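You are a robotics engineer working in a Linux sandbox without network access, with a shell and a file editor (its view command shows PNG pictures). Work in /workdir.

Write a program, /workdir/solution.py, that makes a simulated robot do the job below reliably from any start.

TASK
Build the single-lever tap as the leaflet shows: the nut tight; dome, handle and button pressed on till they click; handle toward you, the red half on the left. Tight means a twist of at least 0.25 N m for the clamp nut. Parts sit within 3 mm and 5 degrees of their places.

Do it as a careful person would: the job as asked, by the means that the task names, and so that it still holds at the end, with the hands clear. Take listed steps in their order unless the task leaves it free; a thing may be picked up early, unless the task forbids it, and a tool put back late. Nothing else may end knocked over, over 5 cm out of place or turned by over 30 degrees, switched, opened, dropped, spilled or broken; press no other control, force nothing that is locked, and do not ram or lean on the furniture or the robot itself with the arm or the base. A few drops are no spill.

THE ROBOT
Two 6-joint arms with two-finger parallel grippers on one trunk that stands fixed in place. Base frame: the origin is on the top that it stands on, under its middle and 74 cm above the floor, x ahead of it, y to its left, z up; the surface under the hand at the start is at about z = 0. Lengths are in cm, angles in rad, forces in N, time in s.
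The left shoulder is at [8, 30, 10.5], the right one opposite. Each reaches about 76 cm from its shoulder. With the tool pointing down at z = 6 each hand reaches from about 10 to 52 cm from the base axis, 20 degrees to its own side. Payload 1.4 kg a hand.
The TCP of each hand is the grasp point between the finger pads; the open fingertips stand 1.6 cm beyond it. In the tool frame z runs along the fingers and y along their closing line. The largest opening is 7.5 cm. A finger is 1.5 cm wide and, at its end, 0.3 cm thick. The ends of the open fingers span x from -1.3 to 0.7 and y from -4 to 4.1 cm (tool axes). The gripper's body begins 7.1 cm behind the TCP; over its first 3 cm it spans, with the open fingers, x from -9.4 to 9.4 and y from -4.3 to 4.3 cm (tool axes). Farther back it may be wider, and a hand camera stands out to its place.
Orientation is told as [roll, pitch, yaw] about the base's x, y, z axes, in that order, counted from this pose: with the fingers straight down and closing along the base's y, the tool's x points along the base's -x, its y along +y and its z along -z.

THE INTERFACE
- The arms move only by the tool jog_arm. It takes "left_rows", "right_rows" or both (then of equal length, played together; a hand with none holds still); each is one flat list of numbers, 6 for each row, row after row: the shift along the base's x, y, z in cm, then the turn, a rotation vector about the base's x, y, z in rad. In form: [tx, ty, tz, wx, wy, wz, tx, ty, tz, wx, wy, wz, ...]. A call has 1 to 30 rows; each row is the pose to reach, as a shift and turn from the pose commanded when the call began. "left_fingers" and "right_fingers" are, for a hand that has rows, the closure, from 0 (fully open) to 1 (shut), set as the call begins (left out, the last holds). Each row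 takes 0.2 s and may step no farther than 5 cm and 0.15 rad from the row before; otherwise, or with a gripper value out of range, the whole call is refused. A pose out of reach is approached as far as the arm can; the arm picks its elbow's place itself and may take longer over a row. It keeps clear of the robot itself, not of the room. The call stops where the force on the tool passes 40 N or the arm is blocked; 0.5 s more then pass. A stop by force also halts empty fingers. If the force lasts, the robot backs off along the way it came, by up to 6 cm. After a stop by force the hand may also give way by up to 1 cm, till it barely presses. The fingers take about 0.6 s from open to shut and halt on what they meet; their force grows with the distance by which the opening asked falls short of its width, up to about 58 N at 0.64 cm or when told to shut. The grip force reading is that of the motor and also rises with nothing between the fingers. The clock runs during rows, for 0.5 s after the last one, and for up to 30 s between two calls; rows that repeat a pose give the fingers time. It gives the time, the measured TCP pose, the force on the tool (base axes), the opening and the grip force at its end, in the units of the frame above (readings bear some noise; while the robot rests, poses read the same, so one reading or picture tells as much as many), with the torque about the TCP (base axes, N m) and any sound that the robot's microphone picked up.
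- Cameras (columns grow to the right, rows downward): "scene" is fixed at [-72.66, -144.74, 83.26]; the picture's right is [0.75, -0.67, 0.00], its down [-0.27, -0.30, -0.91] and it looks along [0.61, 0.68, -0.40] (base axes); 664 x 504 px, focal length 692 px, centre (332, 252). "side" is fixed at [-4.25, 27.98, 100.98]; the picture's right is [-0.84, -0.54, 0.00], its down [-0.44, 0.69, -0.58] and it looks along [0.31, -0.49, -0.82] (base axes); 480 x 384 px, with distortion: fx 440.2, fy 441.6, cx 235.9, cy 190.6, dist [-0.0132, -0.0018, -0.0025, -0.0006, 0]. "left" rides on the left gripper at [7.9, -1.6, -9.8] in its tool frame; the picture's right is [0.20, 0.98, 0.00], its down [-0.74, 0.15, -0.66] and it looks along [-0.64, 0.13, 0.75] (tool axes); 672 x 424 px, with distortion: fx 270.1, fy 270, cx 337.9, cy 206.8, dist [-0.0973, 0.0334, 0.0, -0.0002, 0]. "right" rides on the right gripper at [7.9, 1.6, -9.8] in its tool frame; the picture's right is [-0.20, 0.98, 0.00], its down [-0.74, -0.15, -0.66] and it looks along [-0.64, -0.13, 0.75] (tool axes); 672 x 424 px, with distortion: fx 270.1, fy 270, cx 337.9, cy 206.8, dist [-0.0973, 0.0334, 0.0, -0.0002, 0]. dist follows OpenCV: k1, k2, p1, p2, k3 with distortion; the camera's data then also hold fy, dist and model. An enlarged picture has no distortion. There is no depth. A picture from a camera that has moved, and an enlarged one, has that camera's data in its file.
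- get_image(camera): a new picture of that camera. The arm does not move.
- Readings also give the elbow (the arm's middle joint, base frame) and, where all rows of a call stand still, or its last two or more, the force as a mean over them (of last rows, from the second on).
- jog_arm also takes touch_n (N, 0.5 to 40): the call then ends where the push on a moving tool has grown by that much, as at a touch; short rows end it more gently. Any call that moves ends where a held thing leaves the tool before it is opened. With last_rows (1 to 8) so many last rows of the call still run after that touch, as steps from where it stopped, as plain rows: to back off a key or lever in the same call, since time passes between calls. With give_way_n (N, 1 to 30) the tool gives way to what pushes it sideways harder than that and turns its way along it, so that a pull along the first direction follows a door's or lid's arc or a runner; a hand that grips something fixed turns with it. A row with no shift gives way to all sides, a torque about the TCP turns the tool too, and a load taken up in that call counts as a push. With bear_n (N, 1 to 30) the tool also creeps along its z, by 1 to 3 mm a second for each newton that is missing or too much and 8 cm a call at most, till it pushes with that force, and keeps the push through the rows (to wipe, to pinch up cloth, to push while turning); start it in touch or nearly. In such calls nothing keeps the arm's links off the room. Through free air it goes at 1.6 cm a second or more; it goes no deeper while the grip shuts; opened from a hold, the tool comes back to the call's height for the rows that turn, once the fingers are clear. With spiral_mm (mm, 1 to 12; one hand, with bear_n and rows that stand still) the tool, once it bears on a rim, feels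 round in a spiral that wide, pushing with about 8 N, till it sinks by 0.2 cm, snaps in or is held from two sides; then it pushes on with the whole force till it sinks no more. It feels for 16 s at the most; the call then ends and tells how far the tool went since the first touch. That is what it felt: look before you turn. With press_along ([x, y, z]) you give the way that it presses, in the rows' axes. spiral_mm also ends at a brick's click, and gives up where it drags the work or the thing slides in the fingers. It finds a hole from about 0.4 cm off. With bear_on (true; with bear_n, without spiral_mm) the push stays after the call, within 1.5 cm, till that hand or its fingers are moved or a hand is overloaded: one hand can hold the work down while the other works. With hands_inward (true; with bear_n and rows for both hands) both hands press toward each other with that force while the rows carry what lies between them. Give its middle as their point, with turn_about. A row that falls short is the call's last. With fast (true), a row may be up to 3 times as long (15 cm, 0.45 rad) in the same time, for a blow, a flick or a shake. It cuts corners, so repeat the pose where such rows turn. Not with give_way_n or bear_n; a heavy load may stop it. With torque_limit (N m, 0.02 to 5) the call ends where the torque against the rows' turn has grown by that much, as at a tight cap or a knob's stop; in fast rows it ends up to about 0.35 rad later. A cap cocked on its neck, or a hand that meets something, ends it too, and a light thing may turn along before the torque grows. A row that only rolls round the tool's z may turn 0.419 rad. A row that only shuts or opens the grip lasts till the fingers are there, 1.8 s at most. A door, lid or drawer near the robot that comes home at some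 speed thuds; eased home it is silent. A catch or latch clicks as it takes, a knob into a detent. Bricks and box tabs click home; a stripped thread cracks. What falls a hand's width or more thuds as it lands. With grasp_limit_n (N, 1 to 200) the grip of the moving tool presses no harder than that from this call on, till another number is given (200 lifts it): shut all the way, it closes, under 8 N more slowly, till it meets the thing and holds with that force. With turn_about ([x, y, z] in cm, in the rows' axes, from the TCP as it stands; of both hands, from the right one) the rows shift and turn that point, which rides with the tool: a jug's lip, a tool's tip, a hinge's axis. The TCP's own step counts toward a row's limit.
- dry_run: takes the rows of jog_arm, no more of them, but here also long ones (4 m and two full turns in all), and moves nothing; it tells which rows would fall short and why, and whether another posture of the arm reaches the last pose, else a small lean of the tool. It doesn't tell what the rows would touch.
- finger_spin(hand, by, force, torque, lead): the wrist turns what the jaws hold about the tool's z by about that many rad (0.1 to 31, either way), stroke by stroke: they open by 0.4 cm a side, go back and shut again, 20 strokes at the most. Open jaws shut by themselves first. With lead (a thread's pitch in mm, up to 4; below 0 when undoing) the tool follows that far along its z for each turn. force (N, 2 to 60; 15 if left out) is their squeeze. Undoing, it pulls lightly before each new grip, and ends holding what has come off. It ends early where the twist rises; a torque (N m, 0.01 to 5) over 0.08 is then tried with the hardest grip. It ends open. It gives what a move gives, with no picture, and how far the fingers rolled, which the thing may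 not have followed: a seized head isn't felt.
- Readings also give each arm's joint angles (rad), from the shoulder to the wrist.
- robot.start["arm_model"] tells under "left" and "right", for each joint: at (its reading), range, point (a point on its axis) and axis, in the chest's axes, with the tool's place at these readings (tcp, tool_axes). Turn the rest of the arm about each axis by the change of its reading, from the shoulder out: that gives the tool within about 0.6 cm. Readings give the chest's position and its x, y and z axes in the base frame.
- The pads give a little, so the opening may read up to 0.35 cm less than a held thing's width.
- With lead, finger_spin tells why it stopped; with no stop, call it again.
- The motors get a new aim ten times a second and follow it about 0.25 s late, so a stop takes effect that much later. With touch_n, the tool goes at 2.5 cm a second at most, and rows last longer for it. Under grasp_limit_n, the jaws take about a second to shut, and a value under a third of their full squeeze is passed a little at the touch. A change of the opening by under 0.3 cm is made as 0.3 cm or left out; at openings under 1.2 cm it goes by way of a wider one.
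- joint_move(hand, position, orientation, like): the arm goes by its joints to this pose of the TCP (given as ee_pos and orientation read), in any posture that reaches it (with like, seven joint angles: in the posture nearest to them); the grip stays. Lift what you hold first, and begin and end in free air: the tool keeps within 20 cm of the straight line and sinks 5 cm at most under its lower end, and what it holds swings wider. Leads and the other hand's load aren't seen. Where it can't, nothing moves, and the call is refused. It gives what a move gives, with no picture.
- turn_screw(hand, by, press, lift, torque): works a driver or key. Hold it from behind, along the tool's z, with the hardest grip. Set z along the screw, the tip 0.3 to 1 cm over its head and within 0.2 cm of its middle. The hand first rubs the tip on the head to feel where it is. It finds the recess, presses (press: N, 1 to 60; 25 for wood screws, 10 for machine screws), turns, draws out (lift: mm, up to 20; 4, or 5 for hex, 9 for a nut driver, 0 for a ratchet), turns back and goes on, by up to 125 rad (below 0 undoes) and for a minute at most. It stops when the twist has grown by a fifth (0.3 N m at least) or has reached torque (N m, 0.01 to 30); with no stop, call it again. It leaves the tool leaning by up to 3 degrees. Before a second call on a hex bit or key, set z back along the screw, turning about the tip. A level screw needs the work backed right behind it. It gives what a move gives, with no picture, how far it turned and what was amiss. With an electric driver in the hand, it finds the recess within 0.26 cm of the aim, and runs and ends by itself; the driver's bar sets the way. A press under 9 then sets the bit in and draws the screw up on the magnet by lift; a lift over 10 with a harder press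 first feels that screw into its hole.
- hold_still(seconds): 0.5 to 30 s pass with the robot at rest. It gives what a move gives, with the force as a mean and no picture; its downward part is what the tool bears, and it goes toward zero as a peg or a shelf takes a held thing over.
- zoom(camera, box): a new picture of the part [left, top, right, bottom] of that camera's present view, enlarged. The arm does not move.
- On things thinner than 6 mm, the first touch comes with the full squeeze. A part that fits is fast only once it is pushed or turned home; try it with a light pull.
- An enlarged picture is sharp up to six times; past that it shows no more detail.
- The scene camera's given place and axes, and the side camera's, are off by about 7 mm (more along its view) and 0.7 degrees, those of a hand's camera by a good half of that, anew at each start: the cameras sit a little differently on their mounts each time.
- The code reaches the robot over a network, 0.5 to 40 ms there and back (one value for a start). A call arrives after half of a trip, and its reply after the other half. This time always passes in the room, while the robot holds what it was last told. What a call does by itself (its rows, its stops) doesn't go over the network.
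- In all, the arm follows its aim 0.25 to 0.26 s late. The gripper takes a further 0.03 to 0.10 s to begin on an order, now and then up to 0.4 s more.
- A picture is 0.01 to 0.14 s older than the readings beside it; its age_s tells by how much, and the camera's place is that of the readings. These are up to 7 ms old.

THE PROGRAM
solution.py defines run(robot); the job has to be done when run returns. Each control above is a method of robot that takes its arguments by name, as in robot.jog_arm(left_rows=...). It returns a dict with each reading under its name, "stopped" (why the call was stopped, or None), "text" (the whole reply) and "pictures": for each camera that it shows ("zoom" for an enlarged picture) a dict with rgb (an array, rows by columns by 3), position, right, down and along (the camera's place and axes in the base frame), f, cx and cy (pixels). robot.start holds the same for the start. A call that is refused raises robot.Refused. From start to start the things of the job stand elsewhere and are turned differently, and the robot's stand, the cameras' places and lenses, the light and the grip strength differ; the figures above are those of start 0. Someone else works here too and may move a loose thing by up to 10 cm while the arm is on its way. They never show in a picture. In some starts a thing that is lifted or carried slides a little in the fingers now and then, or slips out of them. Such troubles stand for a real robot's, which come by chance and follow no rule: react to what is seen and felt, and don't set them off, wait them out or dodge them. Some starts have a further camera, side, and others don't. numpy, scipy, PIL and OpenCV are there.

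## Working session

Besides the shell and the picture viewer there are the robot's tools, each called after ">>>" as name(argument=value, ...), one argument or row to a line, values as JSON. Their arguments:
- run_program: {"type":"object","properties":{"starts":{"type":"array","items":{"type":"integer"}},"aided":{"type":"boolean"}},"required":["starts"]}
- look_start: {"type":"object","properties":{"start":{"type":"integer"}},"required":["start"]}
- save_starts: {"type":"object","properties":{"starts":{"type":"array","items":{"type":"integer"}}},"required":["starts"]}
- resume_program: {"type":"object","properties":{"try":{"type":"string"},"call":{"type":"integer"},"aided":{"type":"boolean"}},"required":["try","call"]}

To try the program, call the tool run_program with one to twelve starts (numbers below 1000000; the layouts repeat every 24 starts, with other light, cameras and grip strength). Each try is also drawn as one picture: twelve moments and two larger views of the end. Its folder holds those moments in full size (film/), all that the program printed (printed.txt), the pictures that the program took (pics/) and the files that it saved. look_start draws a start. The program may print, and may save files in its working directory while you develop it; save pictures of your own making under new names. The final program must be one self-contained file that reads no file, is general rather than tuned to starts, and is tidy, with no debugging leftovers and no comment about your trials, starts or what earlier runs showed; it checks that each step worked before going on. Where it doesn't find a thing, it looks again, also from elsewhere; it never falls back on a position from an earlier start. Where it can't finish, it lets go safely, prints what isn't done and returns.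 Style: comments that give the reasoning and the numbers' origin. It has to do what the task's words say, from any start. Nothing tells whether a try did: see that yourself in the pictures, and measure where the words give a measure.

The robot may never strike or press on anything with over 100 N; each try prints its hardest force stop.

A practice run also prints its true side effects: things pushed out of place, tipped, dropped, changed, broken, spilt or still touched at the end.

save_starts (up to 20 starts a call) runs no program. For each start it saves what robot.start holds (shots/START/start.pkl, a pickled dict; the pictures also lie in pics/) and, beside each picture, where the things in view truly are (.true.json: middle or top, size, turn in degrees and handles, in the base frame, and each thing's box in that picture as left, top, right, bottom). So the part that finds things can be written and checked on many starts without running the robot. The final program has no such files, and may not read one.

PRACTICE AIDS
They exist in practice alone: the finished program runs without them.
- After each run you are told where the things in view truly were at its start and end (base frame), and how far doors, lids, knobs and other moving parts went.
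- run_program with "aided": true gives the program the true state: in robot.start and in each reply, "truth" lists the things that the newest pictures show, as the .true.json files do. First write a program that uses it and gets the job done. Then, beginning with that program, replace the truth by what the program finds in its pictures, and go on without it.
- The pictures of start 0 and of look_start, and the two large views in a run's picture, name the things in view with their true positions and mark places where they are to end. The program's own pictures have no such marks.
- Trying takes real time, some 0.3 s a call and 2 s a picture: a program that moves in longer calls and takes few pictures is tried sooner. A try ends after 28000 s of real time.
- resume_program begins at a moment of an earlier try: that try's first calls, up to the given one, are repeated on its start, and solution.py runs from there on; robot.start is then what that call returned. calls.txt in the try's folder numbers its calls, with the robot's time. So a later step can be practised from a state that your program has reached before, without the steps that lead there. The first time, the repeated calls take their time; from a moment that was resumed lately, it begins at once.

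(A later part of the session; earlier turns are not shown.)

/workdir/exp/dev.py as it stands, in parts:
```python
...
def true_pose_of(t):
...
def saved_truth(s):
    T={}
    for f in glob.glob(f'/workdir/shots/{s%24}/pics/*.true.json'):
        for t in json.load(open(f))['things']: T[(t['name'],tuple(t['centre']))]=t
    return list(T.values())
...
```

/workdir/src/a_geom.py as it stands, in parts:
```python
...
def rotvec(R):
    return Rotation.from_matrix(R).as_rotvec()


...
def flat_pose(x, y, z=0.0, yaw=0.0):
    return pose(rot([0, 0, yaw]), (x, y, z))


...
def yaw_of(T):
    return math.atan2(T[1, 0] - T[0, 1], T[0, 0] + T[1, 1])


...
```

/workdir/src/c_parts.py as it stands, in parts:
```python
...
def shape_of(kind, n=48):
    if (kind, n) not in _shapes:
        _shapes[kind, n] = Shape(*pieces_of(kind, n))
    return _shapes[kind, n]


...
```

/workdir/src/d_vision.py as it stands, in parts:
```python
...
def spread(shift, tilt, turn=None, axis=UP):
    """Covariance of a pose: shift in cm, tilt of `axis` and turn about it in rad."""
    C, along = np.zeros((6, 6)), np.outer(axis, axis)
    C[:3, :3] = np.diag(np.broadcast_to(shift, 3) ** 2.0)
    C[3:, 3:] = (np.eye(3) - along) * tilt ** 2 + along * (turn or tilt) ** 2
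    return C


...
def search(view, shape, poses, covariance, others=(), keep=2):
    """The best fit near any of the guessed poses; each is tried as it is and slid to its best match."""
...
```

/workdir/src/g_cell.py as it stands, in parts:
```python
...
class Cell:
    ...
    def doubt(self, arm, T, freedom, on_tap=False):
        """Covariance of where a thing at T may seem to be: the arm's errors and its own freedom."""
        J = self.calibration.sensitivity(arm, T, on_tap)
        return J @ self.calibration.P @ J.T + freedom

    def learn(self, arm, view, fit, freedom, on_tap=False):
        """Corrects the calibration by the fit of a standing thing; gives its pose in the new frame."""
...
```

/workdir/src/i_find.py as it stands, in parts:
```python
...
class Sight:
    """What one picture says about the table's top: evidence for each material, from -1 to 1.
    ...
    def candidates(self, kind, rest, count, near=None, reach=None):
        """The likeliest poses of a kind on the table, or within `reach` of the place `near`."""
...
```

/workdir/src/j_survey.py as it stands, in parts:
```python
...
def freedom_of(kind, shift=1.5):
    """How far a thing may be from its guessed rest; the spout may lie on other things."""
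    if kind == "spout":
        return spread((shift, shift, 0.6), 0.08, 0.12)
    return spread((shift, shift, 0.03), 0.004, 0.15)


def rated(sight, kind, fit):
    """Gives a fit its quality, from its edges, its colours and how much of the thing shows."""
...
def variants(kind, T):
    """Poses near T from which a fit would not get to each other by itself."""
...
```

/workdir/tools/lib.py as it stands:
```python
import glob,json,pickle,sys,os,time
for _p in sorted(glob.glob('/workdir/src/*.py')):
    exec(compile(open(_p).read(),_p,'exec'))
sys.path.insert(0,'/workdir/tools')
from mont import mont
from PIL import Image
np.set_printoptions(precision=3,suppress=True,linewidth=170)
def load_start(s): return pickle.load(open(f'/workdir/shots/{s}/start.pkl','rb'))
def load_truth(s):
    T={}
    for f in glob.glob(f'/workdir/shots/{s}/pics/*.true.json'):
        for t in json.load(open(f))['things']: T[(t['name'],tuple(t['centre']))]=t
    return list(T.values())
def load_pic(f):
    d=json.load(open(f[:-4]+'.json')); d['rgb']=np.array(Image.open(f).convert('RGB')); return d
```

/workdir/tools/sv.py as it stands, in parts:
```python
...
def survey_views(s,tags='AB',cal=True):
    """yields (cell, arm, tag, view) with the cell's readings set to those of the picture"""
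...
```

View /tmp/m.png

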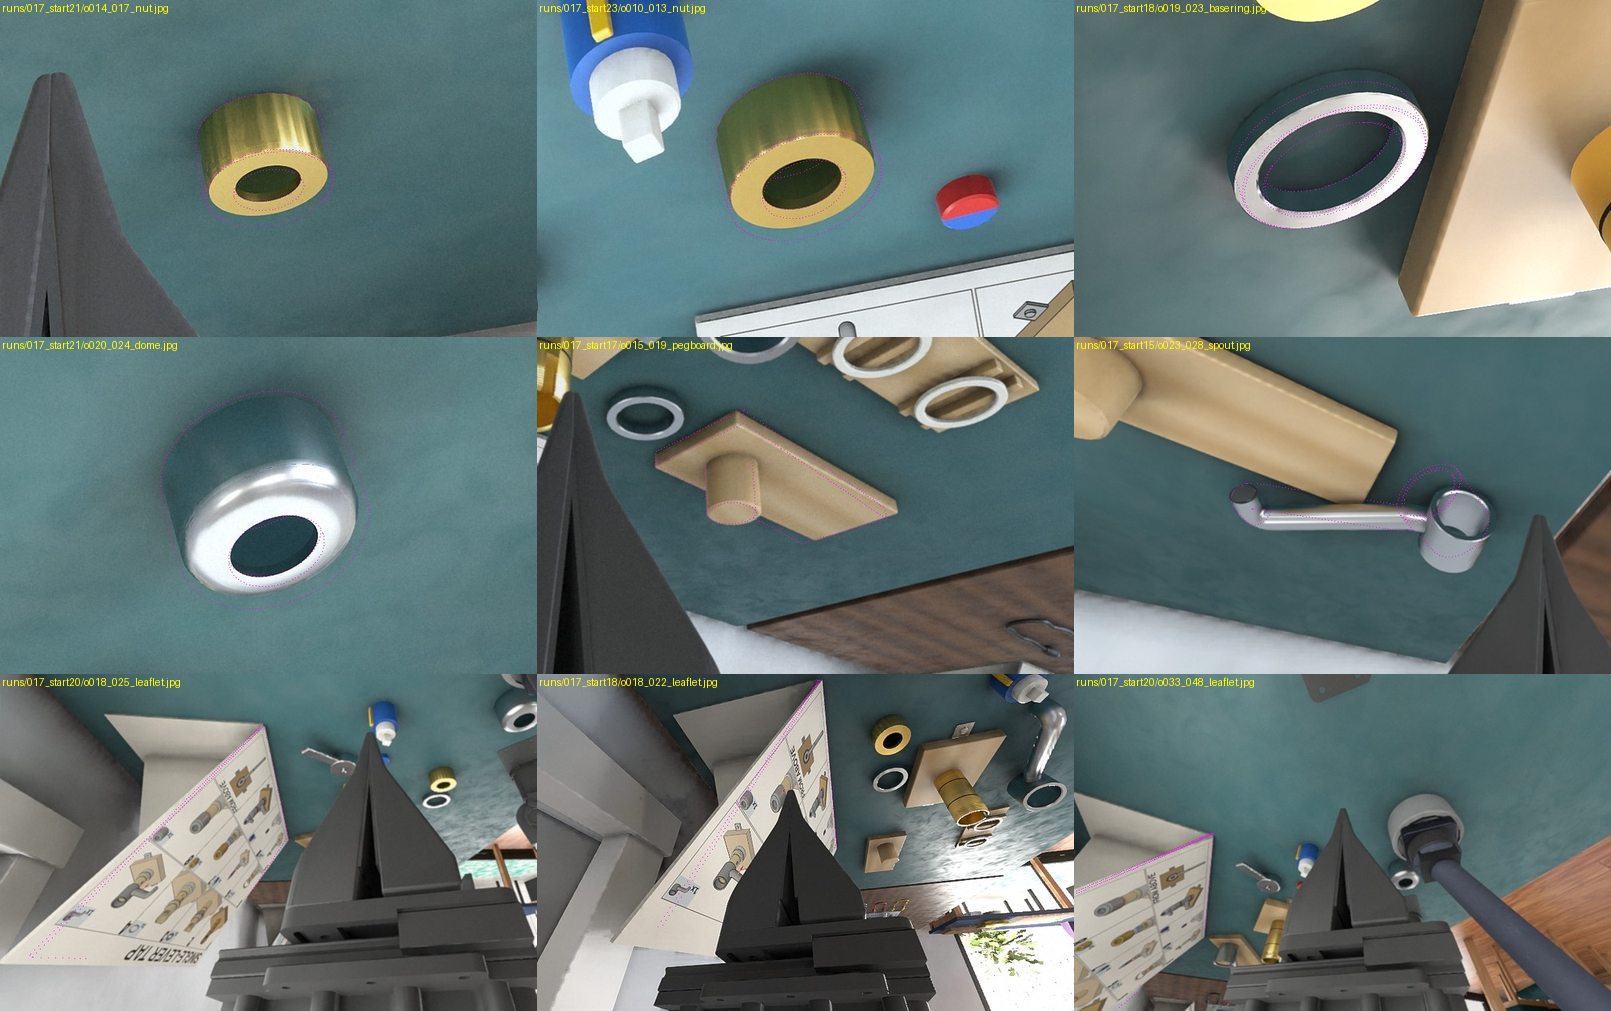

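```bash
cd /workdir; cat > /tmp/t7.py <<'EOF'
import sys; sys.path.insert(0,'/workdir/tools')
from sv import *
for s in (0,1,2,3,18,20):
    for t in load_truth(s):
        if 'leaflet' in t['name']: print(s,{k:v for k,v in t.items() if k!='box'})
# free fit of the lean in stance views
sh=shape_of('leaflet',24)
for s in range(12):
    L=[true_pose_of(t) for t in saved_truth(s) if 'leaflet' in t['name']][0]; out=[]
    for i,(cell,arm,tag,v) in enumerate(survey_views(s,'AB')):
        S=Sight(v)
        cs=S.candidates('tap',0,1)
        if not cs: continue
        f=rated(S,'tap',search(v,shape_of('tap'),variants('tap',cs[0]),cell.doubt(arm,cs[0],freedom_of('tap')),keep=2))
        if f.quality<.7: continue
        x,P=cell.calibration.x.copy(),cell.calibration.P.copy()
        cell.learn(arm,v,f,freedom_of('tap'))
        cs=S.candidates('leaflet',0,1)
        for T in cs:
            g=search(v,sh,[T],cell.doubt(arm,T,spread((2,2,.03),.05,.15)))
            if g.score>.6 and g.share>.4:
                A=flat_pose(0,0,0,-yaw_of(g.T))@g.T; out.append('%.2f/%.2f:%.3f'%(g.score,g.share,rotvec(A[:3,:3])[1]))
        cell.calibration.x,cell.calibration.P=x,P
    print(s,out)
EOF
python /tmp/t7.py
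```

```text
0 {'name': 'single-lever tap leaflet', 'centre': [60.0, -20.2, 13.3], 'size': [42.0, 19.3, 26.5], 'yaw': -88.0, 'tilt': 0, 'foot_top_z': [0.0, 26.5]}
1 {'name': 'single-lever tap leaflet', 'centre': [65.8, 13.1, 13.3], 'size': [42.0, 19.3, 26.5], 'yaw': -90.0, 'tilt': 0, 'foot_top_z': [0.0, 26.5]}
2 {'name': 'single-lever tap leaflet', 'centre': [56.2, 0.8, 13.3], 'size': [42.0, 19.3, 26.5], 'yaw': -137.0, 'tilt': 0, 'foot_top_z': [0.0, 26.5]}
3 {'name': 'single-lever tap leaflet', 'centre': [52.3, -1.5, 13.3], 'size': [42.0, 19.3, 26.5], 'yaw': -132.0, 'tilt': 0, 'foot_top_z': [0.0, 26.5]}
18 {'name': 'single-lever tap leaflet', 'centre': [46.1, -36.1, 13.3], 'size': [42.0, 19.3, 26.5], 'yaw': 180.0, 'tilt': 0, 'foot_top_z': [0.0, 26.5]}
20 {'name': 'single-lever tap leaflet', 'centre': [55.3, -0.2, 13.3], 'size': [42.0, 19.3, 26.5], 'yaw': -135.0, 'tilt': 0, 'foot_top_z': [0.0, 26.5]}
0 []
1 ['0.69/0.48:0.086']
2 []
3 []
4 []
5 ['0.72/0.63:0.026', '0.63/0.55:-0.060']
6 []
7 ['0.81/0.66:0.006']
8 []
9 ['0.99/0.45:-0.011']
10 ['0.66/0.50:0.021']
11 []
```

```bash
cd /workdir; grep -h "TEXT" runs/01[1-4]_start9*/out.txt | cut -c1-260 | sed 's/^\[[0-9]* [0-9]*s\]//' | sort | uniq -c | sort -rn | head -20; ls runs; sed -n 1,200p runs/014_start9*/out.txt | grep -v "fit \|TRUE" | cut -c1-200 | head -90
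```

```text
      3    TEXT jog_arm heard: snap
003_start0
004_start9
005_start0
005_start24
006_start0
006_start9
007_start1
007_start10
007_start16
007_start19
008_start0
008_start11
009_start9
010_start9
011_start9
012_start9
013_start9
014_start9
015_start0
015_start1
015_start10
015_start11
015_start2
015_start3
015_start4
015_start5
015_start6
015_start7
015_start8
015_start9
016_start12
016_start13
016_start14
016_start15
016_start16
016_start17
016_start18
016_start19
016_start20
016_start21
016_start22
016_start23
017_start12
017_start13
017_start14
017_start15
017_start16
017_start17
017_start18
017_start19
017_start20
017_start21
017_start22
017_start23
[322 535s] portrait 1
[324 538s] portrait 2
[326 544s] portrait 3
[328 547s] portrait 4
[328 547s] CHECKPOINT step6 call 328
[328 547s] plan dome left 1.06 lean 0.48 (array([ 0.79,  0.36,  1.82,  0.48,  1.52, -0.1 ]), np.float64(1.0526422303114742))
[332 558s] at grasp [-0.02 -0.05  0.03 -0.18 -0.09  0.14]
[333 559s] opening 5.33 58.6 [-0.   -0.02  0.01 -0.15 -0.05  0.14]
[335 561s] opening 5.33
[337 564s] align 14.5 [-0.25 -0.17  0.92 -0.28  0.23 -0.31]
[339 567s] align 14.5 [-0.1   0.02 -0.22  0.02  0.43  0.42]
[341 570s] align 14.5 [-0.01  0.02 -0.02 -0.02  0.    0.04]
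[342 570s] align 12.3 [-0.02  0.02  2.19 -0.04  0.06 -0.05]
[344 574s] align 12.3 [ 0.08  0.12 -0.01  0.27 -0.05  0.13]
[346 576s] align 12.3 [-0.01 -0.09  0.04 -0.35 -0.31 -0.22]
[348 579s] align 12.3 [ 0.06 -0.01 -0.12  0.31  0.23  0.17]
[348 579s] CHECKPOINT over6 call 348
[348 579s] before z 12.18 [-0.05 -0.03  0.   -0.06 -0.38  0.17] W [-0. -0. -0.  0. -0.  0.] F [-0.7, -0.2, -0.9] [-0.02, 0.02, 0.03] op 5.33
[349 583s] engaged? z 11.24 [ 0.16  0.07  0.    0.56 -0.71 -0.14] W [-0.08 -1.2  -0.51  0.34  0.31  0.12] F [1.7, -0.1, 0.9] [0.01, -0.06, 0.0] op 5.33
[351 585s] down z 10.52 [ 0.06  0.02  0.    0.17  0.09 -0.16] W [ 0.12 -1.25 -0.44  0.23 -0.02  0.11] F [0.3, -0.3, -0.1] [-0.02, 0.02, 0.02] op 5.33
[352 587s] down z 9.81 [ 0.03  0.06  0.    0.17 -0.   -0.36] W [-0.67 -0.51 -1.14  0.06 -0.28  0.1 ] F [0.6, 0.1, -0.1] [0.01, 0.03, -0.01] op 5.33
[353 589s] down z 9.05 [0.08 0.03 0.   0.11 0.13 0.14] W [ 1.75 -1.27  0.61  0.29  0.45  0.04] F [-0.3, -0.4, -0.3] [-0.01, -0.01, 0.0] op 5.33
[354 591s] down z 8.80 [-0.03  0.01  0.   -0.09  0.75 -0.03] W [ 1.85 -1.55 -2.66  0.26  0.15  0.08] F [0.1, 0.2, 2.8] [0.04, 0.04, -0.02] op 5.33
[355 591s] seen z 8.82 [ 0.04  0.05  0.   -0.35  0.68 -0.06] W [ 1.85 -1.55 -2.66  0.26  0.15  0.08] F [0.1, 0.2, 2.8] [0.04, 0.04, -0.02] op 5.33
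[356 593s] push 5 z 8.74 [ 0.13  0.13  0.    0.3  -0.15 -0.27] W [ 1.78 -1.   -3.99  0.25  0.48  0.08] F [-0.1, -0.1, 4.7] [0.03, -0.01, 0.0] op 5.33
[357 594s] push 8 z 8.69 [ 0.18  0.13  0.    0.46 -0.34 -0.38] W [ 0.3  -1.16 -7.54  0.25  0.1   0.13] F [0.0, -0.3, 6.8] [0.07, -0.04, 0.01] op 5.33
[358 596s] push 12 z 8.61 [ 0.26  0.17  0.    0.43 -0.44 -0.44] W [  2.    -1.66 -10.23   0.4    0.63   0.14] F [0.2, -0.6, 9.9] [0.0, -0.07, -0.03] op 5.33
[359 597s] push 16 z 8.51 [ 0.4   0.26  0.    0.6  -0.83 -0.45] W [  1.96  -1.33 -14.19   0.33   0.61   0.12] F [0.1, -0.4, 13.0] [0.05, -0.13, -0.04] op 5.33
[360 599s] push 20 z 8.38 [ 0.45  0.29  0.    0.9  -1.05 -0.38] W [  0.56  -1.42 -18.17   0.35   0.32   0.14] F [-0.3, -0.8, 17.5] [0.01, -0.11, 0.09] op 5.33
[361 600s]   TEXT jog_arm heard: snap
[361 600s] push 25 z 7.86 [ 0.61  0.4   0.    1.2  -1.9  -0.36] W [ -0.19  -0.38 -20.5    0.25   0.46   0.09] F [1.0, -0.6, 19.0] [0.03, -0.24, 0.03] op 5.33
[363 603s] eased z 8.71 [ 0.16  0.12  0.    0.15 -0.23 -0.17] W [-0.33  0.29 -2.56 -0.16 -0.41  0.  ] F [1.0, -0.5, 1.9] [0.3, 0.2, 0.03] op 5.33
[365 604s] end z 8.73 [ 0.21  0.23  0.    0.17 -0.34  0.18] W [ 1.04 -0.08 -0.2   0.01  0.15  0.01] F [0.6, -1.4, -2.5] [0.35, 0.07, 0.04] op 5.33
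[369 609s] portrait 29
[371 613s] portrait 30
[373 618s] portrait 31
[375 622s] portrait 32
[375 622s] CHECKPOINT step7 call 375
[375 622s] plan handle left 2.9 lean 0.12 (array([ 0.9 ,  0.08,  2.15,  0.93,  1.46, -1.84]), np.float64(0.21999440344402732))
[382 642s] at grasp [ 0.02 -0.03  0.05 -0.28 -0.14 -0.05]
[383 644s] opening 4.4 58.6 [-0.02 -0.02  0.06 -0.17 -0.09 -0.06]
[385 645s] opening 4.4
[388 655s] align 14.4 [-0.28 -0.13  1.22  0.76  1.79  1.32]
[390 658s] align 14.4 [ 0.08 -0.08 -0.2   0.7   0.57  0.65]
[392 662s] align 14.4 [0.02 0.07 0.03 0.02 0.14 0.17]
[394 664s] align 14.4 [-0.03  0.02 -0.04  0.16  0.13  0.19]
[394 664s] CHECKPOINT over7 call 394
[394 664s] before z 14.36 [ 0.03  0.01  0.   -0.02 -0.21  0.19] W [-0. -0. -0.  0. -0.  0.] F [0.0, 0.7, -0.7] [0.02, -0.01, 0.04] op 4.4
[395 668s] engaged? z 13.22 [ 0.12  0.01  0.    0.43 -1.2  -0.23] W [ 1.01 -0.2   0.36  0.06  0.24  0.03] F [-0.6, -0.2, -1.3] [-0.04, 0.0, -0.03] op 4.4
[397 670s] down z 12.97 [ 0.02  0.08  0.   -0.39  0.53 -0.21] W [ 1.7   0.34 -2.18 -0.08  0.36 -0.  ] F [1.8, -0.1, 2.1] [-0.01, 0.02, 0.01] op 4.4
[398 670s] seen z 12.99 [ 0.03  0.03  0.   -0.5   0.56 -0.23] W [ 1.7   0.34 -2.18 -0.08  0.36 -0.  ] F [1.8, -0.1, 2.1] [-0.01, 0.02, 0.01] op 4.4
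[399 672s] push 5 z 12.96 [ 0.06  0.01  0.   -0.3   0.1  -0.15] W [ 6.01 -1.64 -0.91  0.43  1.49 -0.01] F [-0.4, 0.2, 0.9] [-0.01, -0.04, -0.03] op 4.4
[400 674s] push 8 z 12.89 [ 0.05 -0.04  0.   -0.08 -0.15  0.08] W [ 1.79 -0.73 -6.26  0.17  0.45 -0.02] F [-3.9, 1.1, 4.6] [-0.02, -0.13, 0.04] op 4.4
[401 676s] push 12 z 12.86 [ 0.04 -0.02  0.   -0.13 -0.25 -0.03] W [  1.35  -0.11 -10.47   0.04   0.33  -0.01] F [0.1, 0.6, 9.7] [-0.01, -0.05, 0.01] op 4.4
[402 677s] push 16 z 12.82 [ 0.04  0.03  0.   -0.02 -0.34 -0.15] W [  0.97   0.17 -14.53  -0.01   0.23   0.01] F [-0.4, 0.1, 12.4] [-0.02, -0.09, -0.01] op 4.4
[403 679s]   TEXT jog_arm heard: snap
[403 679s] push 20 z 12.69 [ 0.08 -0.04  0.    0.03 -0.59 -0.01] W [  0.16   0.03 -18.25   0.     0.06  -0.  ] F [0.1, 0.0, 16.2] [-0.07, -0.12, -0.05] op 4.4
[405 681s] eased z 12.96 [-0.02  0.05  0.   -0.27  0.31 -0.18] W [ 1.03  0.36 -1.   -0.07  0.24  0.01] F [1.2, 0.7, -0.2] [0.06, 0.02, 0.03] op 4.4
[407 682s] end z 12.93 [ 0.05  0.03  0.   -0.27  0.35 -0.09] W [ 4.31 -1.    2.72  0.29  1.07  0.  ] F [-0.7, -0.4, -3.2] [0.01, -0.04, 0.02] op 4.4
[411 687s] portrait 51
[413 691s] portrait 52
[415 697s] portrait 53
[417 703s] portrait 54
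[417 703s] CHECKPOINT step8 call 417
[417 703s] plan button left 2.21 lean 0.48 (array([0.64, 0.39, 1.8 , 0.56, 1.86, 0.6 ]), np.float64(0.9777603540115267))
[424 722s] at grasp [-0.02  0.01 -0.04 -0.04 -0.11 -0.05]
[425 723s] opening 1.85 59.3 [ 0.    0.02  0.01 -0.04 -0.11 -0.05]
[427 725s] opening 1.85
[429 728s] align 16.387480005479876 [-0.15 -0.14  0.99 -0.17 -0.43  0.03]
[431 731s] align 16.387480005479876 [ 0.12 -0.    0.02  0.12  0.07 -0.04]
[432 731s] align 15.55 [ 0.13 -0.02  0.85  0.2  -0.09 -0.06]
[434 735s] align 15.55 [-0.02  0.06 -0.02 -0.07  0.17  0.04]
[434 735s] CHECKPOINT over8 call 434
[434 735s] before z 15.53 [ 0.06 -0.03  0.    0.17 -0.07  0.04] W [-0. -0. -0.  0. -0.  0.] F [-0.3, -0.1, -0.6] [0.02, -0.01, -0.01] op 1.85
[435 738s] engaged? z 14.67 [ 0.05  0.03  0.    0.27 -0.78 -0.1 ] W [-1.27  1.04 -2.83 -0.18 -0.21  0.01] F [1.0, -0.4, 2.2] [-0.02, 0.01, -0.03] op 1.85
[437 740s] down z 14.69 [-0.04 -0.04  0.   -0.24  0.69  0.27] W [-2.9   0.32 -7.36 -0.46 -1.26  0.15] F [-0.5, 0.2, 4.1] [-0.03, -0.04, 0.01] op 1.85
[438 740s] seen z 14.69 [-0.03 -0.04  0.   -0.22  0.72  0.26] W [-2.9   0.32 -7.36 -0.46 -1.26  0.15] F [-0.5, 0.2, 4.1] [-0.03, -0.04, 0.01] op 1.85
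[439 742s] push 5 z 14.67 [ 0.02 -0.    0.   -0.09 -0.14  0.02] W [ 0.52  0.46 -4.54 -0.06  0.17 -0.06] F [-0.2, -0.2, 4.5] [0.04, -0.05, -0.01] op 1.85
[440 744s]   TEXT jog_arm heard: snap
[440 744s] push 8 z 14.52 [ 0.12 -0.02  0.   -0.03 -0.47 -0.09] W [ 0.03  0.12 -7.21 -0.01  0.08  0.  ] F [-1.5, 0.4, 6.8] [-0.05, -0.06, -0.01] op 1.85
[442 746s] eased z 14.65 [ 0.    0.01  0.   -0.13 -0.17  0.03] W [-0.76  1.13 -1.21 -0.31 -0.28 -0.02] F [-0.1, -0.2, -1.2] [0.0, 0.02, -0.03] op 1.85
[444 747s] end z 14.66 [ 0.01  0.01  0.   -0.12 -0.19  0.  ] W [-0.4   1.   -0.62 -0.24 -0.15 -0.04] F [0.6, 0.7, -0.2] [-0.01, 0.02, -0.03] op 1.85
[448 752s] portrait 73
[450 756s] portrait 74
[452 762s] portrait 75
[454 768s] portrait 76
```

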